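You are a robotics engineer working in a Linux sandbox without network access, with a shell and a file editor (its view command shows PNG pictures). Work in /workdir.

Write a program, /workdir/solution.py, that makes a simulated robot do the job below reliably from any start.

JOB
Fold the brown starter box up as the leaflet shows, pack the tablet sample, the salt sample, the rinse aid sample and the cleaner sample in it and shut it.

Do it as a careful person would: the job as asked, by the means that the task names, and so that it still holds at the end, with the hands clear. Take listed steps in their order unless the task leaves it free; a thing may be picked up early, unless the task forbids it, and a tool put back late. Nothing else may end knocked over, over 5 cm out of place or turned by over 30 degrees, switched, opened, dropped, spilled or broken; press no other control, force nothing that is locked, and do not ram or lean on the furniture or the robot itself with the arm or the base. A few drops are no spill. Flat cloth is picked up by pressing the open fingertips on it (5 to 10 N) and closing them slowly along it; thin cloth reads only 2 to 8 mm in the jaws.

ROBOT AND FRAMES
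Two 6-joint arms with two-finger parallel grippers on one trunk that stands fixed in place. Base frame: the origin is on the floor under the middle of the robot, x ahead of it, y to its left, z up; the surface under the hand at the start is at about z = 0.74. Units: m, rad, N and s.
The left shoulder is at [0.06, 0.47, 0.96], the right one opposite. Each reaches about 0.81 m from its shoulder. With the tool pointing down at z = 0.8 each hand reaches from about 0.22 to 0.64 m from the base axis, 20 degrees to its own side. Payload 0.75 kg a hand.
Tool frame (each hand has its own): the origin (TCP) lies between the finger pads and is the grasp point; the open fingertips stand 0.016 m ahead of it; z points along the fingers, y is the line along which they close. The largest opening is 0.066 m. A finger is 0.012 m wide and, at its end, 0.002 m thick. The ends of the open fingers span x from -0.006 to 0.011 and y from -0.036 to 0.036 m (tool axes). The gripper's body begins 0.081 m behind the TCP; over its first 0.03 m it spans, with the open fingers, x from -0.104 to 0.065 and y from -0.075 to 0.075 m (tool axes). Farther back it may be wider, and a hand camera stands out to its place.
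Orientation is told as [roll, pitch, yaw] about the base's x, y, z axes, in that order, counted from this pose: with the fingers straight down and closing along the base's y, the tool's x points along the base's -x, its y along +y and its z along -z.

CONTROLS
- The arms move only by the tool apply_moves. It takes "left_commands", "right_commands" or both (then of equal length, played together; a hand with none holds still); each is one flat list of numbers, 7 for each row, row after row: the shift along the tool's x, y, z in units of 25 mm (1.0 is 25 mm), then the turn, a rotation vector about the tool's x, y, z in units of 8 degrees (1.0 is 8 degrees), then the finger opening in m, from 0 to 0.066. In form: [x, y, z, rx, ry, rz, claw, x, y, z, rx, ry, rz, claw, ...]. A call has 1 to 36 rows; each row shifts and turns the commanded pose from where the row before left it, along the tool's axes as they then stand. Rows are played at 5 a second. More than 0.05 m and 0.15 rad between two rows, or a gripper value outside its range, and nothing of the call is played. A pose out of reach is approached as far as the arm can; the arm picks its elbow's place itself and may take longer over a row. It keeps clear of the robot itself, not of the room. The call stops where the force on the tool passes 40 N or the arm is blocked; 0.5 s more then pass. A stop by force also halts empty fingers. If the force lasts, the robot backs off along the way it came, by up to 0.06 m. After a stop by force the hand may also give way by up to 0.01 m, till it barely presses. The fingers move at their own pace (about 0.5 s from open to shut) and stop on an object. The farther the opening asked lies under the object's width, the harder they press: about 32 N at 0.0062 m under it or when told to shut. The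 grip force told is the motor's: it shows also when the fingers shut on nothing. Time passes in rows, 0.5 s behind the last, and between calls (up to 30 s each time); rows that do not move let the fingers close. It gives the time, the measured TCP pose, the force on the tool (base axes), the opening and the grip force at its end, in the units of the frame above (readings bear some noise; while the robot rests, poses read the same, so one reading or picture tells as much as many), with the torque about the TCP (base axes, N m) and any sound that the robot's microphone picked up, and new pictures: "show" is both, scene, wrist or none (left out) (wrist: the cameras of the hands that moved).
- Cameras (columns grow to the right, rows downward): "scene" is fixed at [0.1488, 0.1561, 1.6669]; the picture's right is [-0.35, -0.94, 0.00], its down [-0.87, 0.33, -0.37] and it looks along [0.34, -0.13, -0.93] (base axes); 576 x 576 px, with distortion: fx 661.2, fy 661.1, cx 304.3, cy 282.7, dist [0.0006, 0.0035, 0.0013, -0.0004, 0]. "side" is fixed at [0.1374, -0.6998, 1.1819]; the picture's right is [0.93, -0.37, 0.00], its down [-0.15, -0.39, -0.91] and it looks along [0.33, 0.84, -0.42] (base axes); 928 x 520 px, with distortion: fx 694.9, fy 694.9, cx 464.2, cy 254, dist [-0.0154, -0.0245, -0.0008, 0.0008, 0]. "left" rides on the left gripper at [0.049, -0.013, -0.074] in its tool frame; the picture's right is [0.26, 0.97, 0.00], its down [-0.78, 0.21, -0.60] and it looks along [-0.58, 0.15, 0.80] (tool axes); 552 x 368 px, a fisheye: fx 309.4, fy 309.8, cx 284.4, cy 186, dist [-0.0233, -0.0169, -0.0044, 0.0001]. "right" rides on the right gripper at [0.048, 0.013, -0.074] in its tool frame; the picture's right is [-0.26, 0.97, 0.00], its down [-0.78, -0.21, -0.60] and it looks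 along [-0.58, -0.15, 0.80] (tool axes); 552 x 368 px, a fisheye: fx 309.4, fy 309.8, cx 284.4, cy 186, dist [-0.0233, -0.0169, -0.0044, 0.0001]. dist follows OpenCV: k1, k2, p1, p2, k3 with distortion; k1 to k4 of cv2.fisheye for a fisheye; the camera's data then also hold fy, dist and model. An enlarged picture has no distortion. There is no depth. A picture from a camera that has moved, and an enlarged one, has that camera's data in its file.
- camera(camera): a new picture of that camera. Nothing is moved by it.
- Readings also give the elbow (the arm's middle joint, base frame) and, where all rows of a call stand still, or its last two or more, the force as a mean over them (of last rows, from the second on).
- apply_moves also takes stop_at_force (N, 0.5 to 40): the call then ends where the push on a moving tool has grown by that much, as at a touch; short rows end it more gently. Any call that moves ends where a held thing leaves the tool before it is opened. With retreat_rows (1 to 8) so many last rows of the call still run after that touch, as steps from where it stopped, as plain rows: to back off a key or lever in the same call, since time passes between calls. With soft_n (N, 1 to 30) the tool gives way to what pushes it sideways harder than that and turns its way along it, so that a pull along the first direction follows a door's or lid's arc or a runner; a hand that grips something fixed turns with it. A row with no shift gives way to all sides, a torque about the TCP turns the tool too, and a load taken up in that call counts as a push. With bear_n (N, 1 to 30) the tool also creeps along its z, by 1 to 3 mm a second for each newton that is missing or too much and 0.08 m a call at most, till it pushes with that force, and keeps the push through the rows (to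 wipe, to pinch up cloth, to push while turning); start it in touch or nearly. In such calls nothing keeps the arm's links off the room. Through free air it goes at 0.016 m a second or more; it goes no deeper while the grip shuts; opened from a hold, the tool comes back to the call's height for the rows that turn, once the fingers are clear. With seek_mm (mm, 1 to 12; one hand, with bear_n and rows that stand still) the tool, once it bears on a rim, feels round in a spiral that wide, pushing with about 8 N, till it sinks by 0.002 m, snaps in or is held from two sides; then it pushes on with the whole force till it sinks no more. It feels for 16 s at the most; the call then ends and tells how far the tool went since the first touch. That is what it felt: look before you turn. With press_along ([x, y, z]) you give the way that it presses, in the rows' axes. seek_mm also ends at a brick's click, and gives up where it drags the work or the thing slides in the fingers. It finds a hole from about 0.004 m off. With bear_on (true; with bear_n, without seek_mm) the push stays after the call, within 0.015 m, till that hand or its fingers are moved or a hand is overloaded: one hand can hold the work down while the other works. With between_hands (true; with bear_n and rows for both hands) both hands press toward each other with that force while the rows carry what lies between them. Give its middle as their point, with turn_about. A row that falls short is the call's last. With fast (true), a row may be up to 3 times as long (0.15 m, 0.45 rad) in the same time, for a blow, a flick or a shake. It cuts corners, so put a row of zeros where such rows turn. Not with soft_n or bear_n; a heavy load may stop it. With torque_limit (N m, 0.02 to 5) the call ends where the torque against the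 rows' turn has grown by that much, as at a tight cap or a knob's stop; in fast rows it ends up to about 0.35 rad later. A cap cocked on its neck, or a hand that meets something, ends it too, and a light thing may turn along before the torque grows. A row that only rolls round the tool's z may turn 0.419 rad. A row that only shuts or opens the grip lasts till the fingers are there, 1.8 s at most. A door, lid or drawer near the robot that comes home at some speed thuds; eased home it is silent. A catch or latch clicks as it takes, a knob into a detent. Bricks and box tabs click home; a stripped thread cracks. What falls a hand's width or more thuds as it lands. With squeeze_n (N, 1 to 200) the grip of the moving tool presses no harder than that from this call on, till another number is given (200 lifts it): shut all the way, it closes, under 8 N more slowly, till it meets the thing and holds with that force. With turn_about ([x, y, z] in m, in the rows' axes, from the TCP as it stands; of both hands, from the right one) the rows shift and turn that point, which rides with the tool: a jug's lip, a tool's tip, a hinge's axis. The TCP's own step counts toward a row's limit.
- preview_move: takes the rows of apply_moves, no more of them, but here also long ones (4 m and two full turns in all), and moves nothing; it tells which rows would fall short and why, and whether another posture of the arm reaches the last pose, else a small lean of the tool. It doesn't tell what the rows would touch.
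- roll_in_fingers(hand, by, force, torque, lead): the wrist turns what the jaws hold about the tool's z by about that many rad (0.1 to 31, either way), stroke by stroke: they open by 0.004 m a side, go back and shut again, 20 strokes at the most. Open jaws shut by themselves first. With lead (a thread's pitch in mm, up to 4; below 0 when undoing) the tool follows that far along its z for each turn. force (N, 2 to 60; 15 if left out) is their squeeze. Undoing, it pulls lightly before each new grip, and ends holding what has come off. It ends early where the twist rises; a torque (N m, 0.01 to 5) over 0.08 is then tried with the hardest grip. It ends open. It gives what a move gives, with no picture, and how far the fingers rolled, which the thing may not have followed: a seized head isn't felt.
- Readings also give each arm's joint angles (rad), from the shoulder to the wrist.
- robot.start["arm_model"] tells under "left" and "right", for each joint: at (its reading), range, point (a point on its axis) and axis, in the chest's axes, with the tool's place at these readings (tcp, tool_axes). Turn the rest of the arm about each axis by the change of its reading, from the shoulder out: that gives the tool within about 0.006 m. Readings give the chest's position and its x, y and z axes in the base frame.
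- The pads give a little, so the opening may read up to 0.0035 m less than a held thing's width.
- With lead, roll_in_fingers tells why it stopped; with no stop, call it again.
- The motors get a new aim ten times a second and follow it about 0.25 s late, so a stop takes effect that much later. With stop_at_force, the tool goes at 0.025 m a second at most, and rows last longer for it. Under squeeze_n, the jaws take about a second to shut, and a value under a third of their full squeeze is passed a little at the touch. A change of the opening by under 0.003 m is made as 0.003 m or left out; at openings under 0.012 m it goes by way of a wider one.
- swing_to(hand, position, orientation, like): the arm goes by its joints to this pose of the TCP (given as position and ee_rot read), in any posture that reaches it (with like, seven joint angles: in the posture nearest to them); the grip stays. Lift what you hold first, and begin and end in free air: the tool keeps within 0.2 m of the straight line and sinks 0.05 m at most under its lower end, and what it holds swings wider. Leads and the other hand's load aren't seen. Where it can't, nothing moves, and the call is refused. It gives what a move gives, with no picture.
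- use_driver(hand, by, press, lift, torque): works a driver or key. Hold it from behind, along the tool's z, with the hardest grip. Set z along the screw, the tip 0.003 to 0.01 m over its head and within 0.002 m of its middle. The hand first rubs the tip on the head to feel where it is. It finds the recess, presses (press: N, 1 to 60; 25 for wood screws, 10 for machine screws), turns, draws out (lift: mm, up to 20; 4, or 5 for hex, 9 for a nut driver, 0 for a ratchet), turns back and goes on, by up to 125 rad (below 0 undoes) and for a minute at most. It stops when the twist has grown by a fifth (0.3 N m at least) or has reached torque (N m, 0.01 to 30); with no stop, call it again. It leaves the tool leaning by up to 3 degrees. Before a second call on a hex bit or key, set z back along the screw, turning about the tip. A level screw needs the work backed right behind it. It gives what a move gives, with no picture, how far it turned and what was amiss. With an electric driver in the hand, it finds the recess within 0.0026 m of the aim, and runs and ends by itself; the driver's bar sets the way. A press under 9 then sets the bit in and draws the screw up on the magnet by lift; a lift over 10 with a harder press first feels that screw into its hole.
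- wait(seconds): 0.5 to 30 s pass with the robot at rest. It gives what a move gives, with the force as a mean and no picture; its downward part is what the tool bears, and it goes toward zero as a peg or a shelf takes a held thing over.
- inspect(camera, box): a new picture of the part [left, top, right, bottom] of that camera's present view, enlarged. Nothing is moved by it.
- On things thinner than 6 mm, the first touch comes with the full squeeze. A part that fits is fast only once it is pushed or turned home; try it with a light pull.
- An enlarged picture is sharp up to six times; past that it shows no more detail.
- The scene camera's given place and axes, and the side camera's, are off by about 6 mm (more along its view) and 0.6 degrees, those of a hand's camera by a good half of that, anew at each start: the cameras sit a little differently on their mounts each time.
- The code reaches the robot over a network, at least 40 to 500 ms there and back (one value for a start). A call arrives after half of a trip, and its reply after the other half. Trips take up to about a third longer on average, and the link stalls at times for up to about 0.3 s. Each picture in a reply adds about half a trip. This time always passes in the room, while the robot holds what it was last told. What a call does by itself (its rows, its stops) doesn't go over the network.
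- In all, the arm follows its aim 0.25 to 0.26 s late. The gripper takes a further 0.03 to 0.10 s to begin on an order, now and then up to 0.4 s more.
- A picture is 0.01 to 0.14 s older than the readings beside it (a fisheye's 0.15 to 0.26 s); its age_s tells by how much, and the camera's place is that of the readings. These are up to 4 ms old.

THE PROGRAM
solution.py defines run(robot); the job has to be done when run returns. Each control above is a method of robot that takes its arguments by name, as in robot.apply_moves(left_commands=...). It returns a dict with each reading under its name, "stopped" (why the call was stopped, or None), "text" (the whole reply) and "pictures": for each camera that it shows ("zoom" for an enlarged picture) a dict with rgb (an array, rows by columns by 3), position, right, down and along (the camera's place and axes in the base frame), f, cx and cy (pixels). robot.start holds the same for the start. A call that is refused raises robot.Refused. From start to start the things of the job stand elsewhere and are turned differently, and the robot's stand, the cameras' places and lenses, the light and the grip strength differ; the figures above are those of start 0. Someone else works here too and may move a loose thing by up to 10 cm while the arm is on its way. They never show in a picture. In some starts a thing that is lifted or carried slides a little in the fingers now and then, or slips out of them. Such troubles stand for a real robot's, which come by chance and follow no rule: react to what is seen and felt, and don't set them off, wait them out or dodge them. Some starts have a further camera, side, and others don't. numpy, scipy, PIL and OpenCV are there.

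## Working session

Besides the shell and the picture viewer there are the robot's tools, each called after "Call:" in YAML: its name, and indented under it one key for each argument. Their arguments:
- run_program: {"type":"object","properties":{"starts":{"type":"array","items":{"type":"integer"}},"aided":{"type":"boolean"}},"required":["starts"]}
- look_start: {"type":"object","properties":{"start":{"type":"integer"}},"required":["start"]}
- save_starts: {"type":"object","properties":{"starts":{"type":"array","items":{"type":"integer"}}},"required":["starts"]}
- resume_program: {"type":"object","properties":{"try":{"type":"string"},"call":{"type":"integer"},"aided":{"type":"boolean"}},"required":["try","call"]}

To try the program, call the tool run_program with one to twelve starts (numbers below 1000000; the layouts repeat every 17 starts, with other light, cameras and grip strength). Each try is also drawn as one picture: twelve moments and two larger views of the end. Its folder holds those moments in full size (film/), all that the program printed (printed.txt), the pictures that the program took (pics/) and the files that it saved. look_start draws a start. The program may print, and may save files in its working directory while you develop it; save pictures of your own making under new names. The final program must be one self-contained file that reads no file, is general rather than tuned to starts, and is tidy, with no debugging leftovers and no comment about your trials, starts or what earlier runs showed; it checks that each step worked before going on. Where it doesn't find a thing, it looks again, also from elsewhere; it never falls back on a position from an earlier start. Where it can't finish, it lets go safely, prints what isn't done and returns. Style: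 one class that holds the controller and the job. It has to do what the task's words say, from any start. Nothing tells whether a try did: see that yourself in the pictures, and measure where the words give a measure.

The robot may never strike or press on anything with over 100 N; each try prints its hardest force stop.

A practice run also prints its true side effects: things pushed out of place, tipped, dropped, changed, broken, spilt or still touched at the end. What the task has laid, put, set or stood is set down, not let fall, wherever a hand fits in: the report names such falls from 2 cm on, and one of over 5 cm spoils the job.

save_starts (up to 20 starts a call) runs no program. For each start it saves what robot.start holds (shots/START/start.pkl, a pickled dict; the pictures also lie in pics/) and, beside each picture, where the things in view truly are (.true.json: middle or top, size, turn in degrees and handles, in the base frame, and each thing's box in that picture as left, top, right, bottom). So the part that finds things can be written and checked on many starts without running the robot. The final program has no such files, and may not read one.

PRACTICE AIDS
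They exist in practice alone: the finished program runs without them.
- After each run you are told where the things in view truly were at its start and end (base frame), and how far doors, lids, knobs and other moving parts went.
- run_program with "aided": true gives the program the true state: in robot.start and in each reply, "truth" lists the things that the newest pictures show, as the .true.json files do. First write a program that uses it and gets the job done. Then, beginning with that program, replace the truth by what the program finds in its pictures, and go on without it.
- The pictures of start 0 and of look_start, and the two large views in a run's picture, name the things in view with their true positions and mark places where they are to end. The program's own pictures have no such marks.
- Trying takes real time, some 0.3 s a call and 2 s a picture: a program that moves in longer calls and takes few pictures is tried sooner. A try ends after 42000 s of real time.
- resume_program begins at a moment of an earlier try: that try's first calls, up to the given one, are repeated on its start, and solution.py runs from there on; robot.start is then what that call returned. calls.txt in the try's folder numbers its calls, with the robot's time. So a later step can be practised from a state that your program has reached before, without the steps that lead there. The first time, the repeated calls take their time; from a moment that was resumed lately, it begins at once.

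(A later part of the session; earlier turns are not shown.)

Call:
run_program:
  starts: [17,21,24,26,27,29,33,22,32,31]
  aided: true

```text
start 17: the program ran to its end; ended at 2204 s after 1272 calls; force stops 0; side effects: none; picture: runs/115_start17/film.png
truly, at the start (base frame, m): brown starter box middle [0.39, 0.051, 0.741], turned 156.0 degrees; tablet sample middle [0.607, 0.236, 0.749], turned 27.0 degrees; brown starter box inside top [0.389, 0.05, 0.743], turned 156.0 degrees; salt sample middle [0.627, 0.069, 0.749], turned 21.0 degrees; rinse aid sample middle [0.633, -0.105, 0.749], turned -170.0 degrees; cleaner sample middle [0.535, -0.166, 0.749], turned -116.0 degrees; brown starter box lid middle [0.316, -0.116, 0.741], turned to -0.0 degrees (shut 90.0, open 0.0); brown starter box back wall middle [0.352, -0.035, 0.741], turned to -0.0 degrees (shut 90.0, open 0.0); brown starter box left lid wing middle [0.41, -0.161, 0.741], turned to 0.0 degrees (shut 90.0, open 0.0); brown starter box lid flap middle [0.282, -0.194, 0.741], turned to 0.0 degrees (shut 90.0, open 0.0); brown starter box right lid wing middle [0.219, -0.077, 0.741], turned to 0.0 degrees (shut 90.0, open 0.0); brown starter box left back ear middle [0.456, -0.081, 0.741], turned to 0.0 degrees (shut 90.0, open 0.0); brown starter box right back ear middle [0.248, 0.012, 0.741], turned to 0.0 degrees (shut 90.0, open 0.0); brass hose adapter middle [0.358, 0.312, 0.759], turned -90.0 degrees; brown starter box right front ear middle [0.325, 0.186, 0.741], turned to -0.0 degrees (shut 90.0, open 0.0); brown starter box wall top middle [0.438, 0.161, 0.741], turned to -0.0 degrees (shut 90.0, open 0.0)
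truly, at the end (base frame, m): brown starter box middle [0.393, 0.057, 0.741], turned -179.0 degrees; tablet sample middle [0.422, 0.076, 0.752], turned -90.0 degrees; brown starter box inside top [0.393, 0.055, 0.743], turned -179.0 degrees; salt sample middle [0.363, 0.076, 0.752], turned -89.0 degrees; rinse aid sample middle [0.431, 0.023, 0.752], turned 180.0 degrees; cleaner sample middle [0.358, 0.018, 0.752], turned -180.0 degrees; green flow restrictor middle [0.353, 0.43, 0.746], turned -90.0 degrees; yellow strainer middle [0.348, 0.375, 0.75], turned -90.0 degrees; brass hose adapter middle [0.358, 0.312, 0.759], turned -90.0 degrees; bamboo tray middle [0.423, -0.463, 0.751], turned -90.0 degrees; orange coil middle [0.446, 0.411, 0.755], turned -95.0 degrees; blue coil middle [0.446, 0.329, 0.755], turned -83.0 degrees; inlet valve body middle [0.452, 0.54, 0.765], turned -90.0 degrees; black yoke middle [0.533, 0.37, 0.75], turned -86.0 degrees; brown starter box wall top middle [0.392, 0.125, 0.787], turned to 80.1 degrees (shut 90.0, open 0.0); brown starter box right front ear middle [0.329, 0.124, 0.765], turned to 89.6 degrees (shut 90.0, open 0.0)
truly, parts that move: brown starter box lid turns from 90 (shut) to 0 (open) degrees: -0 at the start, -0.1 to 91.3 on the way, 91.3 at the end; brown starter box back wall turns from 90 (shut) to 0 (open) degrees: -0 at the start, -2 to 90.6 on the way, 87.1 at the end; brown starter box left lid wing turns from 90 (shut) to 0 (open) degrees: 0 at the start, 0 to 156.8 on the way, 92.3 at the end; brown starter box lid flap turns from 90 (shut) to 0 (open) degrees: 0 at the start, 0 to 106.2 on the way, 87.9 at the end; brown starter box right lid wing turns from 90 (shut) to 0 (open) degrees: 0 at the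 start, 0 to 157.8 on the way, 92.7 at the end; brown starter box left back ear turns from 90 (shut) to 0 (open) degrees: 0 at the start, -23.7 to 139.7 on the way, 89.3 at the end; brown starter box right back ear turns from 90 (shut) to 0 (open) degrees: 0 at the start, -73.4 to 138 on the way, 89.3 at the end; brown starter box right front ear turns from 90 (shut) to 0 (open) degrees: -0 at the start, -73.5 to 126.2 on the way, 89.6 at the end

start 21: the program ran to its end; ended at 2201 s after 1178 calls; force stops 0; side effects: none; picture: runs/115_start21/film.png
truly, at the start (base frame, m): brown starter box middle [0.368, -0.048, 0.741], turned 151.0 degrees; tablet sample middle [0.554, 0.245, 0.749], turned 157.0 degrees; brown starter box inside top [0.367, -0.05, 0.743], turned 151.0 degrees; salt sample middle [0.619, 0.115, 0.749], turned 91.0 degrees; rinse aid sample middle [0.547, -0.093, 0.749], turned 59.0 degrees; cleaner sample middle [0.665, -0.121, 0.749], turned 89.0 degrees; brown starter box left back ear middle [0.423, -0.185, 0.741], turned to 0.0 degrees (shut 90.0, open 0.0); brown starter box left lid wing middle [0.369, -0.262, 0.741], turned to 0.0 degrees (shut 90.0, open 0.0); brown starter box back wall middle [0.323, -0.131, 0.741], turned to -0.0 degrees (shut 90.0, open 0.0); brown starter box lid middle [0.28, -0.209, 0.741], turned to 0.0 degrees (shut 90.0, open 0.0); brown starter box left side middle [0.468, -0.103, 0.741], turned to 0.0 degrees (shut 90.0, open 0.0); brown starter box lid flap middle [0.239, -0.283, 0.741], turned to 0.0 degrees (shut 90.0, open 0.0); brown starter box right lid wing middle [0.187, -0.161, 0.741], turned to 0.0 degrees (shut 90.0, open 0.0); brown starter box right back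 ear middle [0.223, -0.076, 0.741], turned to 0.0 degrees (shut 90.0, open 0.0); brown starter box right front ear middle [0.315, 0.091, 0.741], turned to -0.0 degrees (shut 90.0, open 0.0); brown starter box left front ear middle [0.514, -0.019, 0.741], turned to -0.0 degrees (shut 90.0, open 0.0)
truly, at the end (base frame, m): brown starter box middle [0.374, 0.073, 0.741], turned 179.0 degrees; tablet sample middle [0.405, 0.093, 0.752], turned 88.0 degrees; brown starter box inside top [0.374, 0.071, 0.743], turned 179.0 degrees; salt sample middle [0.341, 0.096, 0.752], turned 89.0 degrees; rinse aid sample middle [0.404, 0.035, 0.752], turned -1.0 degrees; cleaner sample middle [0.338, 0.035, 0.752], turned -2.0 degrees; yellow strainer middle [0.348, 0.375, 0.75], turned -90.0 degrees; brass hose adapter middle [0.358, 0.312, 0.759], turned -90.0 degrees; bamboo tray middle [0.423, -0.463, 0.751], turned -90.0 degrees; orange coil middle [0.445, 0.411, 0.755], turned -95.0 degrees; blue coil middle [0.445, 0.329, 0.755], turned -83.0 degrees; inlet valve body middle [0.452, 0.54, 0.765], turned -90.0 degrees; black yoke middle [0.533, 0.37, 0.75], turned -86.0 degrees; brown starter box wall top middle [0.375, 0.142, 0.787], turned to 82.0 degrees (shut 90.0, open 0.0); brown starter box right front ear middle [0.312, 0.143, 0.764], turned to 89.6 degrees (shut 90.0, open 0.0); steel plunger middle [0.433, 0.688, 0.765], turned -90.0 degrees
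truly, parts that move: brown starter box left back ear turns from 90 (shut) to 0 (open) degrees: 0 at the start, -27.9 to 137.6 on the way, 89.4 at the end; brown starter box left lid wing turns from 90 (shut) to 0 (open) degrees: 0 at the start, 0 to 172 on the way, 102.7 at the end; brown starter box back wall turns from 90 (shut) to 0 (open) degrees: -0 at the start, -3.1 to 90.6 on the way, 87.3 at the end; brown starter box lid turns from 90 (shut) to 0 (open) degrees: 0 at the start, -2.4 to 93.9 on the way, 93.9 at the end; brown starter box left side turns from 90 (shut) to 0 (open) degrees: 0 at the start, 0 to 146.4 on the way, 89.4 at the end; brown starter box lid flap turns from 90 (shut) to 0 (open) degrees: 0 at the start, 0 to 112 on the way, 85.8 at the end; brown starter box right lid wing turns from 90 (shut) to 0 (open) degrees: 0 at the start, 0 to 160.5 on the way, 93.3 at the end; brown starter box right back ear turns from 90 (shut) to 0 (open) degrees: 0 at the start, -66.9 to 136 on the way, 89.4 at the end

start 24: the program ran to its end; ended at 1988 s after 1127 calls; force stops 0; side effects: none; picture: runs/115_start24/film.png
truly, at the start (base frame, m): brown starter box middle [0.379, -0.05, 0.741], turned 162.0 degrees; tablet sample middle [0.583, 0.183, 0.749], turned 42.0 degrees; brown starter box inside top [0.379, -0.051, 0.743], turned 162.0 degrees; salt sample middle [0.56, -0.197, 0.749], turned 115.0 degrees; rinse aid sample middle [0.572, 0.077, 0.749], turned 102.0 degrees; cleaner sample middle [0.648, -0.222, 0.749], turned -134.0 degrees; brown starter box right front ear middle [0.3, 0.077, 0.741], turned to -0.0 degrees (shut 90.0, open 0.0); brass hose adapter middle [0.358, 0.262, 0.759], turned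 -90.0 degrees; brown starter box inner wall middle [0.424, 0.089, 0.741], turned to 0.0 degrees (shut 90.0, open 0.0); brown starter box wall top middle [0.416, 0.065, 0.741], turned to -0.0 degrees (shut 90.0, open 0.0); brown starter box front wall middle [0.408, 0.04, 0.741], turned to -0.0 degrees (shut 90.0, open 0.0); blue coil middle [0.446, 0.279, 0.755], turned -83.0 degrees; yellow strainer middle [0.348, 0.325, 0.75], turned -90.0 degrees; brown starter box right side middle [0.271, -0.015, 0.741], turned to 0.0 degrees (shut 90.0, open 0.0); brown starter box back wall middle [0.35, -0.139, 0.741], turned to -0.0 degrees (shut 90.0, open 0.0); brown starter box right back ear middle [0.242, -0.104, 0.741], turned to 0.0 degrees (shut 90.0, open 0.0)
truly, at the end (base frame, m): brown starter box middle [0.386, 0.054, 0.741], turned 179.0 degrees; tablet sample middle [0.417, 0.072, 0.752], turned 90.0 degrees; brown starter box inside top [0.386, 0.052, 0.743], turned 179.0 degrees; salt sample middle [0.354, 0.073, 0.752], turned 90.0 degrees; rinse aid sample middle [0.42, 0.017, 0.752], turned 178.0 degrees; cleaner sample middle [0.351, 0.019, 0.752], turned 178.0 degrees; green flow restrictor middle [0.353, 0.38, 0.746], turned -90.0 degrees; yellow strainer middle [0.348, 0.325, 0.75], turned -90.0 degrees; orange coil middle [0.446, 0.361, 0.755], turned -95.0 degrees; bamboo tray middle [0.423, -0.513, 0.751], turned -90.0 degrees; inlet valve body middle [0.452, 0.49, 0.765], turned -90.0 degrees; brass hose adapter middle [0.358, 0.262, 0.759], turned -90.0 degrees; blue coil middle [0.446, 0.279, 0.755], turned -83.0 degrees; black yoke middle [0.533, 0.32, 0.75], turned -86.0 degrees; brown starter box wall top middle [0.387, 0.123, 0.787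], turned to 79.9 degrees (shut 90.0, open 0.0); brown starter box right front ear middle [0.324, 0.123, 0.764], turned to 89.6 degrees (shut 90.0, open 0.0)
truly, parts that move: brown starter box right front ear turns from 90 (shut) to 0 (open) degrees: -0 at the start, -60 to 135.4 on the way, 89.6 at the end; brown starter box inner wall turns from 90 (shut) to 0 (open) degrees: 0 at the start, -1.4 to 109 on the way, 99.1 at the end; brown starter box wall top turns from 90 (shut) to 0 (open) degrees: -0 at the start, -0 to 97.8 on the way, 79.9 at the end; brown starter box front wall turns from 90 (shut) to 0 (open) degrees: -0 at the start, -0 to 90.7 on the way, 89.4 at the end; brown starter box right side turns from 90 (shut) to 0 (open) degrees: 0 at the start, 0 to 154.9 on the way, 89.1 at the end; brown starter box back wall turns from 90 (shut) to 0 (open) degrees: -0 at the start, -3.2 to 90.6 on the way, 87.2 at the end; brown starter box right back ear turns from 90 (shut) to 0 (open) degrees: 0 at the start, -60 to 137.6 on the way, 89.4 at the end; brown starter box lid turns from 90 (shut) to 0 (open) degrees: 0 at the start, -2.6 to 92.3 on the way, 92.3 at the end

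start 26: the program ran to its end; ended at 334 s after 208 calls; force stops 0; side effects: starter box on the floor; picture: runs/115_start26/film.png
truly, at the start (base frame, m): brown starter box middle [0.445, 0.059, 0.741], turned 27.0 degrees; tablet sample middle [0.657, 0.218, 0.749], turned 3.0 degrees; brown starter box inside top [0.444, 0.061, 0.743], turned 27.0 degrees; salt sample middle [0.657, 0.123, 0.749], turned 34.0 degrees; rinse aid sample middle [0.592, -0.12, 0.749], turned -135.0 degrees; cleaner sample middle [0.677, -0.156, 0.749], turned -76.0 degrees; brown starter box right lid wing middle [0.454, 0.272, 0.741], turned to 0.0 degrees (shut 90.0, open 0.0); brown starter box lid middle [0.362, 0.223, 0.741], turned to -0.0 degrees (shut 90.0, open 0.0); brass hose adapter middle [0.408, 0.362, 0.759], turned -90.0 degrees; brown starter box lid flap middle [0.324, 0.299, 0.741], turned to 0.0 degrees (shut 90.0, open 0.0); brown starter box right back ear middle [0.504, 0.194, 0.741], turned to 0.0 degrees (shut 90.0, open 0.0); brown starter box back wall middle [0.402, 0.144, 0.741], turned to -0.0 degrees (shut 90.0, open 0.0); blue coil middle [0.495, 0.379, 0.755], turned -83.0 degrees; brown starter box left lid wing middle [0.268, 0.179, 0.741], turned to 0.0 degrees (shut 90.0, open 0.0); yellow strainer middle [0.398, 0.425, 0.75], turned -90.0 degrees; brown starter box right side middle [0.547, 0.111, 0.741], turned to 0.0 degrees (shut 90.0, open 0.0)
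truly, at the end (base frame, m): brown starter box middle [0.431, -0.629, 0.002], turned 152.0 degrees; tablet sample middle [0.657, 0.218, 0.749], turned 3.0 degrees; salt sample middle [0.657, 0.123, 0.749], turned 34.0 degrees; rinse aid sample middle [0.592, -0.12, 0.749], turned -135.0 degrees; cleaner sample middle [0.677, -0.156, 0.749], turned -76.0 degrees; yellow strainer middle [0.398, 0.425, 0.75], turned -90.0 degrees; brass hose adapter middle [0.408, 0.362, 0.759], turned -90.0 degrees; green flow restrictor middle [0.403, 0.48, 0.746], turned -90.0 degrees; bamboo tray middle [0.473, -0.413, 0.751], turned -90.0 degrees; orange coil middle [0.495, 0.461, 0.755], turned -95.0 degrees; blue coil middle [0.495, 0.379, 0.755], turned -83.0 degrees; inlet valve body middle [0.502, 0.59, 0.765], turned -90.0 degrees; black yoke middle [0.583, 0.42, 0.75], turned -86.0 degrees; green soap bar middle [0.678, -0.403, 0.754], turned -82.0 degrees; plunger block middle [0.483, 0.76, 0.748], turned -90.0 degrees
truly, parts that move: brown starter box right lid wing turns from 90 (shut) to 0 (open) degrees: 0 at the start, 0 to 0.1 on the way, 0.1 at the end; brown starter box lid turns from 90 (shut) to 0 (open) degrees: -0 at the start, -0 to 0.1 on the way, 0 at the end; brown starter box lid flap turns from 90 (shut) to 0 (open) degrees: 0 at the start, 0 to 0.1 on the way, 0.1 at the end; brown starter box right back ear turns from 90 (shut) to 0 (open) degrees: 0 at the start, 0 to 0.1 on the way, 0.1 at the end; brown starter box back wall turns from 90 (shut) to 0 (open) degrees: -0 at the start, -0.1 to 1.1 on the way, -0 at the end; brown starter box left lid wing turns from 90 (shut) to 0 (open) degrees: 0 at the start, 0 to 0 on the way, 0 at the end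; brown starter box right side turns from 90 (shut) to 0 (open) degrees: 0 at the start, -1.3 to 0.7 on the way, -1.1 at the end; brown starter box left back ear turns from 90 (shut) to 0 (open) degrees: 0 at the start, 0 to 0.3 on the way, 0.2 at the end
EXC

start 27: the program ran to its end; ended at 304 s after 195 calls; force stops 0; side effects: starter box on the floor; picture: runs/115_start27/film.png
truly, at the start (base frame, m): brown starter box middle [0.415, 0.012, 0.741], turned -174.0 degrees; tablet sample middle [0.655, 0.252, 0.749], turned -73.0 degrees; brown starter box inside top [0.415, 0.011, 0.743], turned -174.0 degrees; salt sample middle [0.629, 0.135, 0.749], turned -91.0 degrees; rinse aid sample middle [0.673, -0.157, 0.749], turned -172.0 degrees; cleaner sample middle [0.729, -0.252, 0.749], turned 52.0 degrees; brown starter box right front ear middle [0.291, 0.096, 0.741], turned to -0.0 degrees (shut 90.0, open 0.0); brown starter box inner wall middle [0.399, 0.157, 0.741], turned to 0.0 degrees (shut 90.0, open 0.0); brown starter box wall top middle [0.401, 0.132, 0.741], turned to -0.0 degrees (shut 90.0, open 0.0); brown starter box front wall middle [0.404, 0.106, 0.741], turned to -0.0 degrees (shut 90.0, open 0.0); brass hose adapter middle [0.408, 0.312, 0.759], turned -90.0 degrees; brown starter box right side middle [0.301, 0.0, 0.741], turned to 0.0 degrees (shut 90.0, open 0.0); brown starter box left front ear middle [0.517, 0.121, 0.741], turned to -0.0 degrees (shut 90.0, open 0.0); yellow strainer middle [0.398, 0.375, 0.75], turned -90.0 degrees; blue coil middle [0.495, 0.329, 0.755], turned -83.0 degrees; brown starter box left side middle [0.528, 0.025, 0.741], turned to 0.0 degrees (shut 90.0, open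 0.0)
truly, at the end (base frame, m): brown starter box middle [0.331, 0.137, 0.029], turned -27.0 degrees; tablet sample middle [0.655, 0.252, 0.749], turned -73.0 degrees; brown starter box inside top [0.332, 0.139, 0.03], turned -27.0 degrees; salt sample middle [0.629, 0.135, 0.749], turned -91.0 degrees; rinse aid sample middle [0.673, -0.157, 0.749], turned -172.0 degrees; cleaner sample middle [0.729, -0.252, 0.749], turned 52.0 degrees; yellow strainer middle [0.398, 0.375, 0.75], turned -90.0 degrees; green flow restrictor middle [0.403, 0.43, 0.746], turned -90.0 degrees; brass hose adapter middle [0.408, 0.312, 0.759], turned -90.0 degrees; bamboo tray middle [0.473, -0.463, 0.751], turned -90.0 degrees; orange coil middle [0.495, 0.411, 0.755], turned -95.0 degrees; blue coil middle [0.495, 0.329, 0.755], turned -83.0 degrees; inlet valve body middle [0.502, 0.54, 0.765], turned -90.0 degrees; black yoke middle [0.583, 0.37, 0.75], turned -86.0 degrees; steel plunger middle [0.483, 0.688, 0.765], turned -90.0 degrees; plunger block middle [0.483, 0.71, 0.748], turned -90.0 degrees
truly, parts that move: brown starter box right front ear turns from 90 (shut) to 0 (open) degrees: -0 at the start, -0 to 1.3 on the way, 0.9 at the end; brown starter box inner wall turns from 90 (shut) to 0 (open) degrees: 0 at the start, 0 to 0 on the way, -0 at the end; brown starter box wall top turns from 90 (shut) to 0 (open) degrees: -0 at the start, -0 to 0.1 on the way, 0.1 at the end; brown starter box front wall turns from 90 (shut) to 0 (open) degrees: -0 at the start, -0.1 to 0.1 on the way, 0.1 at the end; brown starter box right side turns from 90 (shut) to 0 (open) degrees: 0 at the start, -5.9 to 3.3 on the way, -1.2 at the end; brown starter box left front ear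 turns from 90 (shut) to 0 (open) degrees: -0 at the start, -0.1 to 0.1 on the way, 0.1 at the end; brown starter box left side turns from 90 (shut) to 0 (open) degrees: 0 at the start, -0.2 to 0 on the way, -0.2 at the end; brown starter box lid flap turns from 90 (shut) to 0 (open) degrees: 0 at the start, 0 to 0 on the way, 0 at the end
EXC

start 29: the program ran to its end; ended at 2140 s after 1151 calls; force stops 0; side effects: none; picture: runs/115_start29/film.png
truly, at the start (base frame, m): brown starter box middle [0.428, 0.08, 0.741], turned 171.0 degrees; tablet sample middle [0.618, 0.275, 0.749], turned -47.0 degrees; brown starter box inside top [0.427, 0.078, 0.743], turned 171.0 degrees; salt sample middle [0.638, 0.182, 0.749], turned 92.0 degrees; rinse aid sample middle [0.638, -0.111, 0.749], turned 176.0 degrees; cleaner sample middle [0.628, 0.063, 0.749], turned -57.0 degrees; brown starter box right lid wing middle [0.297, -0.088, 0.741], turned to 0.0 degrees (shut 90.0, open 0.0); brown starter box lid middle [0.4, -0.101, 0.741], turned to -0.0 degrees (shut 90.0, open 0.0); brown starter box right front ear middle [0.33, 0.193, 0.741], turned to -0.0 degrees (shut 90.0, open 0.0); brown starter box lid flap middle [0.387, -0.185, 0.741], turned to 0.0 degrees (shut 90.0, open 0.0); brown starter box wall top middle [0.446, 0.199, 0.741], turned to -0.0 degrees (shut 90.0, open 0.0); brown starter box front wall middle [0.442, 0.173, 0.741], turned to -0.0 degrees (shut 90.0, open 0.0); brown starter box inner wall middle [0.45, 0.224, 0.741], turned to 0.0 degrees (shut 90.0, open 0.0); brown starter box right back ear middle [0.301, 0.005, 0.741], turned to 0.0 degrees (shut 90.0, open 0.0); brown starter box back wall middle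 [0.413, -0.013, 0.741], turned to -0.0 degrees (shut 90.0, open 0.0); brown starter box right side middle [0.315, 0.098, 0.741], turned to 0.0 degrees (shut 90.0, open 0.0)
truly, at the end (base frame, m): brown starter box middle [0.392, 0.06, 0.741], turned -179.0 degrees; tablet sample middle [0.42, 0.08, 0.752], turned -89.0 degrees; brown starter box inside top [0.392, 0.058, 0.743], turned -179.0 degrees; salt sample middle [0.359, 0.081, 0.752], turned 90.0 degrees; rinse aid sample middle [0.429, 0.022, 0.752], turned 178.0 degrees; cleaner sample middle [0.357, 0.026, 0.752], turned -179.0 degrees; yellow strainer middle [0.348, 0.425, 0.75], turned -90.0 degrees; brass hose adapter middle [0.358, 0.362, 0.759], turned -90.0 degrees; green flow restrictor middle [0.353, 0.48, 0.746], turned -90.0 degrees; bamboo tray middle [0.423, -0.413, 0.751], turned -90.0 degrees; orange coil middle [0.445, 0.461, 0.755], turned -95.0 degrees; blue coil middle [0.445, 0.379, 0.755], turned -83.0 degrees; inlet valve body middle [0.452, 0.59, 0.765], turned -90.0 degrees; black yoke middle [0.533, 0.42, 0.75], turned -86.0 degrees; brown starter box wall top middle [0.391, 0.128, 0.787], turned to 81.0 degrees (shut 90.0, open 0.0); brown starter box right front ear middle [0.328, 0.127, 0.765], turned to 89.6 degrees (shut 90.0, open 0.0)
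truly, parts that move: brown starter box right lid wing turns from 90 (shut) to 0 (open) degrees: 0 at the start, 0 to 155.4 on the way, 91 at the end; brown starter box lid turns from 90 (shut) to 0 (open) degrees: -0 at the start, -1.6 to 91.8 on the way, 91.8 at the end; brown starter box right front ear turns from 90 (shut) to 0 (open) degrees: -0 at the start, -27.9 to 132.6 on the way, 89.6 at the end; brown starter box lid flap turns from 90 (shut) to 0 (open) degrees: 0 at the start, 0 to 109.7 on the way, 87.6 at the end; brown starter box wall top turns from 90 (shut) to 0 (open) degrees: -0 at the start, -0 to 97.9 on the way, 81 at the end; brown starter box front wall turns from 90 (shut) to 0 (open) degrees: -0 at the start, -0 to 90.7 on the way, 89.4 at the end; brown starter box inner wall turns from 90 (shut) to 0 (open) degrees: 0 at the start, -1.4 to 109 on the way, 98 at the end; brown starter box right back ear turns from 90 (shut) to 0 (open) degrees: 0 at the start, -27.9 to 143.3 on the way, 89.3 at the end

start 33: the program ran to its end; ended at 1981 s after 1136 calls; force stops 0; side effects: none; picture: runs/115_start33/film.png
truly, at the start (base frame, m): brown starter box middle [0.413, -0.031, 0.741], turned 9.0 degrees; tablet sample middle [0.568, 0.232, 0.749], turned -132.0 degrees; brown starter box inside top [0.413, -0.029, 0.743], turned 9.0 degrees; salt sample middle [0.628, -0.077, 0.749], turned -165.0 degrees; rinse aid sample middle [0.637, -0.148, 0.749], turned -175.0 degrees; cleaner sample middle [0.616, 0.066, 0.749], turned 0.0 degrees; brown starter box left lid wing middle [0.282, 0.137, 0.741], turned to 0.0 degrees (shut 90.0, open 0.0); brown starter box lid middle [0.385, 0.15, 0.741], turned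 to 0.0 degrees (shut 90.0, open 0.0); brown starter box back wall middle [0.398, 0.062, 0.741], turned to -0.0 degrees (shut 90.0, open 0.0); brown starter box left back ear middle [0.286, 0.044, 0.741], turned to 0.0 degrees (shut 90.0, open 0.0); brown starter box lid flap middle [0.372, 0.234, 0.741], turned to 0.0 degrees (shut 90.0, open 0.0); brown starter box inner wall middle [0.435, -0.175, 0.741], turned to 0.0 degrees (shut 90.0, open 0.0); brown starter box left front ear middle [0.315, -0.144, 0.741], turned to -0.0 degrees (shut 90.0, open 0.0); brown starter box wall top middle [0.431, -0.15, 0.741], turned to -0.0 degrees (shut 90.0, open 0.0); brown starter box front wall middle [0.427, -0.124, 0.741], turned to -0.0 degrees (shut 90.0, open 0.0); brown starter box right lid wing middle [0.487, 0.169, 0.741], turned to 0.0 degrees (shut 90.0, open 0.0)
truly, at the end (base frame, m): brown starter box middle [0.39, -0.063, 0.741], turned -1.0 degrees; tablet sample middle [0.354, -0.079, 0.752], turned -91.0 degrees; brown starter box inside top [0.39, -0.061, 0.743], turned -1.0 degrees; salt sample middle [0.421, -0.087, 0.752], turned -91.0 degrees; rinse aid sample middle [0.352, -0.028, 0.752], turned -180.0 degrees; cleaner sample middle [0.431, -0.03, 0.752], turned 2.0 degrees; yellow strainer middle [0.348, 0.425, 0.75], turned -90.0 degrees; brass hose adapter middle [0.358, 0.362, 0.759], turned -90.0 degrees; bamboo tray middle [0.423, -0.413, 0.751], turned -90.0 degrees; orange coil middle [0.446, 0.461, 0.755], turned -95.0 degrees; blue coil middle [0.446, 0.379, 0.755], turned -83.0 degrees; black yoke middle [0.533, 0.42, 0.75], turned -86.0 degrees; brown starter box wall top middle [0.389, -0.131, 0.787], turned to 83.9 degrees (shut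 90.0, open 0.0); brown starter box left front ear middle [0.326, -0.13, 0.765], turned to 89.6 degrees (shut 90.0, open 0.0); brown starter box front wall middle [0.389, -0.135, 0.764], turned to 89.4 degrees (shut 90.0, open 0.0); brown starter box inner wall middle [0.389, -0.128, 0.765], turned to 95.2 degrees (shut 90.0, open 0.0)
truly, parts that move: brown starter box left lid wing turns from 90 (shut) to 0 (open) degrees: 0 at the start, 0 to 153.6 on the way, 88.7 at the end; brown starter box lid turns from 90 (shut) to 0 (open) degrees: 0 at the start, -3.3 to 91.8 on the way, 91.8 at the end; brown starter box back wall turns from 90 (shut) to 0 (open) degrees: -0 at the start, -3.5 to 90.6 on the way, 87.1 at the end; brown starter box left back ear turns from 90 (shut) to 0 (open) degrees: 0 at the start, -48.1 to 142.2 on the way, 89.3 at the end; brown starter box lid flap turns from 90 (shut) to 0 (open) degrees: 0 at the start, 0 to 105.6 on the way, 87.6 at the end; brown starter box inner wall turns from 90 (shut) to 0 (open) degrees: 0 at the start, 0 to 105.2 on the way, 95.2 at the end; brown starter box left front ear turns from 90 (shut) to 0 (open) degrees: -0 at the start, -48.1 to 131.3 on the way, 89.6 at the end; brown starter box wall top turns from 90 (shut) to 0 (open) degrees: -0 at the start, -0 to 97.9 on the way, 83.9 at the end

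start 22: the program ran to its end; ended at 1976 s after 1174 calls; force stops 0; side effects: none; picture: runs/115_start22/film.png
truly, at the start (base frame, m): brown starter box middle [0.378, -0.123, 0.741], turned -1.0 degrees; tablet sample middle [0.614, 0.151, 0.749], turned -50.0 degrees; brown starter box inside top [0.378, -0.122, 0.743], turned -1.0 degrees; salt sample middle [0.561, 0.038, 0.749], turned -157.0 degrees; rinse aid sample middle [0.602, -0.101, 0.749], turned -140.0 degrees; cleaner sample middle [0.659, -0.312, 0.749], turned -125.0 degrees; brown starter box lid middle [0.38, 0.06, 0.741], turned to 0.0 degrees (shut 90.0, open 0.0); brown starter box left lid wing middle [0.276, 0.064, 0.741], turned to 0.0 degrees (shut 90.0, open 0.0); brown starter box lid flap middle [0.38, 0.145, 0.741], turned to 0.0 degrees (shut 90.0, open 0.0); brown starter box back wall middle [0.379, -0.029, 0.741], turned to -0.0 degrees (shut 90.0, open 0.0); brass hose adapter middle [0.358, 0.212, 0.759], turned -90.0 degrees; brown starter box left back ear middle [0.265, -0.028, 0.741], turned to 0.0 degrees (shut 90.0, open 0.0); brown starter box front wall middle [0.377, -0.218, 0.741], turned to -0.0 degrees (shut 90.0, open 0.0); brown starter box wall top middle [0.376, -0.243, 0.741], turned to -0.0 degrees (shut 90.0, open 0.0); brown starter box right lid wing middle [0.484, 0.062, 0.741], turned to 0.0 degrees (shut 90.0, open 0.0); brown starter box inner wall middle [0.376, -0.269, 0.741], turned to 0.0 degrees (shut 90.0, open 0.0)
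truly, at the end (base frame, m): brown starter box middle [0.391, -0.095, 0.741], turned 1.0 degrees; tablet sample middle [0.36, -0.112, 0.752], turned -90.0 degrees; brown starter box inside top [0.391, -0.093, 0.743], turned 1.0 degrees; salt sample middle [0.421, -0.116, 0.752], turned 91.0 degrees; rinse aid sample middle [0.354, -0.059, 0.752], turned 0.0 degrees; cleaner sample middle [0.423, -0.061, 0.752], turned -179.0 degrees; green flow restrictor middle [0.353, 0.33, 0.746], turned -90.0 degrees; inlet valve body middle [0.452, 0.44, 0.765], turned -90.0 degrees; yellow strainer middle [0.348, 0.275, 0.75], turned -90.0 degrees; orange coil middle [0.445, 0.311, 0.755], turned -95.0 degrees; bamboo tray middle [0.423, -0.563, 0.751], turned -90.0 degrees; brass hose adapter middle [0.358, 0.212, 0.759], turned -90.0 degrees; plunger block middle [0.433, 0.61, 0.748], turned -90.0 degrees; blue coil middle [0.445, 0.229, 0.755], turned -83.0 degrees; brown starter box wall top middle [0.392, -0.163, 0.787], turned to 82.3 degrees (shut 90.0, open 0.0); brown starter box left front ear middle [0.328, -0.164, 0.764], turned to 89.6 degrees (shut 90.0, open 0.0)
truly, parts that move: brown starter box lid turns from 90 (shut) to 0 (open) degrees: 0 at the start, -4.5 to 93 on the way, 93 at the end; brown starter box left lid wing turns from 90 (shut) to 0 (open) degrees: 0 at the start, 0 to 156.1 on the way, 91.4 at the end; brown starter box lid flap turns from 90 (shut) to 0 (open) degrees: 0 at the start, 0 to 113.6 on the way, 86.6 at the end; brown starter box back wall turns from 90 (shut) to 0 (open) degrees: -0 at the start, -2.1 to 90.6 on the way, 87.4 at the end; brown starter box left back ear turns from 90 (shut) to 0 (open) degrees: 0 at the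 start, -73.9 to 140.3 on the way, 89.3 at the end; brown starter box front wall turns from 90 (shut) to 0 (open) degrees: -0 at the start, -0 to 90.7 on the way, 89.4 at the end; brown starter box wall top turns from 90 (shut) to 0 (open) degrees: -0 at the start, -0 to 97.6 on the way, 82.3 at the end; brown starter box right lid wing turns from 90 (shut) to 0 (open) degrees: 0 at the start, 0 to 172 on the way, 102.6 at the end

start 32: the program ran to its end; ended at 2083 s after 1176 calls; force stops 0; side effects: none; picture: runs/115_start32/film.png
truly, at the start (base frame, m): brown starter box middle [0.42, 0.073, 0.741], turned 152.0 degrees; tablet sample middle [0.622, 0.22, 0.749], turned 5.0 degrees; brown starter box inside top [0.419, 0.071, 0.743], turned 152.0 degrees; salt sample middle [0.669, 0.13, 0.749], turned 85.0 degrees; rinse aid sample middle [0.623, -0.113, 0.749], turned 171.0 degrees; cleaner sample middle [0.59, -0.037, 0.749], turned 52.0 degrees; brown starter box right side middle [0.319, 0.126, 0.741], turned to 0.0 degrees (shut 90.0, open 0.0); brown starter box right front ear middle [0.364, 0.211, 0.741], turned to -0.0 degrees (shut 90.0, open 0.0); brown starter box right back ear middle [0.276, 0.043, 0.741], turned to 0.0 degrees (shut 90.0, open 0.0); brown starter box front wall middle [0.464, 0.156, 0.741], turned to -0.0 degrees (shut 90.0, open 0.0); brown starter box wall top middle [0.476, 0.179, 0.741], turned to 0.0 degrees (shut 90.0, open 0.0); brown starter box inner wall middle [0.487, 0.202, 0.741], turned to 0.0 degrees (shut 90.0, open 0.0); brown starter box back wall middle [0.376, -0.011, 0.741], turned to -0.0 degrees (shut 90.0, open 0.0); brown starter box right lid wing middle [0.241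, -0.044, 0.741], turned to 0.0 degrees (shut 90.0, open 0.0); brass hose adapter middle [0.358, 0.412, 0.759], turned -90.0 degrees; brown starter box left side middle [0.521, 0.02, 0.741], turned to 0.0 degrees (shut 90.0, open 0.0)
truly, at the end (base frame, m): brown starter box middle [0.393, 0.064, 0.741], turned 178.0 degrees; tablet sample middle [0.425, 0.087, 0.752], turned -92.0 degrees; brown starter box inside top [0.393, 0.062, 0.743], turned 178.0 degrees; salt sample middle [0.362, 0.087, 0.752], turned 87.0 degrees; rinse aid sample middle [0.425, 0.026, 0.752], turned 178.0 degrees; cleaner sample middle [0.354, 0.034, 0.752], turned -3.0 degrees; brass hose adapter middle [0.358, 0.412, 0.759], turned -90.0 degrees; yellow strainer middle [0.348, 0.475, 0.75], turned -90.0 degrees; green flow restrictor middle [0.353, 0.53, 0.746], turned -90.0 degrees; blue coil middle [0.446, 0.429, 0.755], turned -83.0 degrees; bamboo tray middle [0.423, -0.363, 0.751], turned -90.0 degrees; orange coil middle [0.446, 0.511, 0.755], turned -95.0 degrees; black yoke middle [0.533, 0.47, 0.75], turned -86.0 degrees; inlet valve body middle [0.452, 0.64, 0.765], turned -90.0 degrees; brown starter box right front ear middle [0.333, 0.135, 0.764], turned to 89.6 degrees (shut 90.0, open 0.0); brown starter box wall top middle [0.396, 0.133, 0.787], turned to 81.9 degrees (shut 90.0, open 0.0)
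truly, parts that move: brown starter box right side turns from 90 (shut) to 0 (open) degrees: 0 at the start, 0 to 157.6 on the way, 89.3 at the end; brown starter box right front ear turns from 90 (shut) to 0 (open) degrees: -0 at the start, -68.5 to 133.8 on the way, 89.6 at the end; brown starter box right back ear turns from 90 (shut) to 0 (open) degrees: 0 at the start, -68.5 to 141.2 on the way, 89.4 at the end; brown starter box front wall turns from 90 (shut) to 0 (open) degrees: -0 at the start, -0 to 90.7 on the way, 89.4 at the end; brown starter box wall top turns from 90 (shut) to 0 (open) degrees: 0 at the start, 0 to 97.5 on the way, 81.9 at the end; brown starter box inner wall turns from 90 (shut) to 0 (open) degrees: 0 at the start, -1.4 to 109.2 on the way, 97.1 at the end; brown starter box back wall turns from 90 (shut) to 0 (open) degrees: -0 at the start, -3.8 to 90.6 on the way, 87.3 at the end; brown starter box right lid wing turns from 90 (shut) to 0 (open) degrees: 0 at the start, 0 to 155.9 on the way, 90.4 at the end

start 31: the program ran to its end; ended at 2076 s after 1112 calls; force stops 0; side effects: none; picture: runs/115_start31/film.png
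truly, at the start (base frame, m): brown starter box middle [0.456, 0.046, 0.741], turned 144.0 degrees; tablet sample middle [0.689, 0.316, 0.749], turned -30.0 degrees; brown starter box inside top [0.455, 0.045, 0.743], turned 144.0 degrees; salt sample middle [0.629, 0.231, 0.749], turned 173.0 degrees; rinse aid sample middle [0.51, -0.207, 0.749], turned 83.0 degrees; cleaner sample middle [0.64, -0.136, 0.749], turned 103.0 degrees; brass hose adapter middle [0.408, 0.362, 0.759], turned -90.0 degrees; blue coil middle [0.496, 0.379, 0.755], turned -83.0 degrees; yellow strainer middle [0.398, 0.425, 0.75], turned -90.0 degrees; brown starter box right front ear middle [0.42, 0.191, 0.741], turned to -0.0 degrees (shut 90.0, open 0.0); orange coil middle [0.496, 0.461, 0.755], turned -95.0 degrees; black yoke middle [0.583, 0.42, 0.75], turned -86.0 degrees; brown starter box inner wall middle [0.541, 0.164, 0.741], turned to 0.0 degrees (shut 90.0, open 0.0); green flow restrictor middle [0.403, 0.48, 0.746], turned -90.0 degrees; brown starter box wall top middle [0.527, 0.144, 0.741], turned to -0.0 degrees (shut 90.0, open 0.0); brown starter box front wall middle [0.511, 0.123, 0.741], turned to -0.0 degrees (shut 90.0, open 0.0)
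truly, at the end (base frame, m): brown starter box middle [0.392, 0.057, 0.741], turned -179.0 degrees; tablet sample middle [0.424, 0.082, 0.752], turned -91.0 degrees; brown starter box inside top [0.392, 0.055, 0.743], turned -179.0 degrees; salt sample middle [0.36, 0.08, 0.752], turned 91.0 degrees; rinse aid sample middle [0.426, 0.019, 0.752], turned 1.0 degrees; cleaner sample middle [0.357, 0.02, 0.752], turned 1.0 degrees; yellow strainer middle [0.398, 0.425, 0.75], turned -90.0 degrees; brass hose adapter middle [0.408, 0.362, 0.759], turned -90.0 degrees; green flow restrictor middle [0.403, 0.48, 0.746], turned -90.0 degrees; bamboo tray middle [0.473, -0.413, 0.751], turned -90.0 degrees; orange coil middle [0.496, 0.461, 0.755], turned -95.0 degrees; blue coil middle [0.496, 0.379, 0.755], turned -83.0 degrees; black yoke middle [0.583, 0.42, 0.75], turned -86.0 degrees; brown starter box wall top middle [0.391, 0.125, 0.787], turned to 81.0 degrees (shut 90.0, open 0.0); brown starter box right front ear middle [0.328, 0.125, 0.765], turned to 89.6 degrees (shut 90.0, open 0.0); brown starter box front wall middle [0.391, 0.129, 0.764], turned to 89.4 degrees (shut 90.0, open 0.0)
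truly, parts that move: brown starter box right front ear turns from 90 (shut) to 0 (open) degrees: -0 at the start, -54.5 to 132.3 on the way, 89.6 at the end; brown starter box inner wall turns from 90 (shut) to 0 (open) degrees: 0 at the start, -1.4 to 107.7 on the way, 97.9 at the end; brown starter box wall top turns from 90 (shut) to 0 (open) degrees: -0 at the start, -0 to 97.5 on the way, 81 at the end; brown starter box front wall turns from 90 (shut) to 0 (open) degrees: -0 at the start, -0 to 90.7 on the way, 89.4 at the end; brown starter box right lid wing turns from 90 (shut) to 0 (open) degrees: 0 at the start, 0 to 157 on the way, 91.9 at the end; brown starter box lid turns from 90 (shut) to 0 (open) degrees: -0 at the start, -1.1 to 91.7 on the way, 91.7 at the end; brown starter box lid flap turns from 90 (shut) to 0 (open) degrees: 0 at the start, 0 to 115.8 on the way, 87.6 at the end; brown starter box back wall turns from 90 (shut) to 0 (open) degrees: -0 at the start, -2.8 to 90.6 on the way, 87.1 at the end
```

```bash
cd /workdir && for s in 26 27; do echo == $s; cat runs/115_start$s/log.txt | cut -c1-260 | tail -50; cat runs/115_start$s/printed.txt | tail -20; done
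```

```text
== 26
 0 c60 t78 cal |  =>     
 1 c86 t122 drag |  =>  @408,-28,6   
 2 c104 t152 drag |  =>  @388,-37,2   
 3 c139 t213 pry | top side-6 =>     
 4 c171 t274 pry | top side-7 =>     
   TEXT call 189 heard: thud
UNFINISHED
EXC
== 27
 0 c57 t76 cal |  =>     
 1 c83 t115 drag |  =>  @387,33,-178   
 2 c118 t176 pry | r16 top side+3 =>     
 3 c153 t240 pry | top  =>     
   TEXT call 175 heard: thud
UNFINISHED
EXC
```

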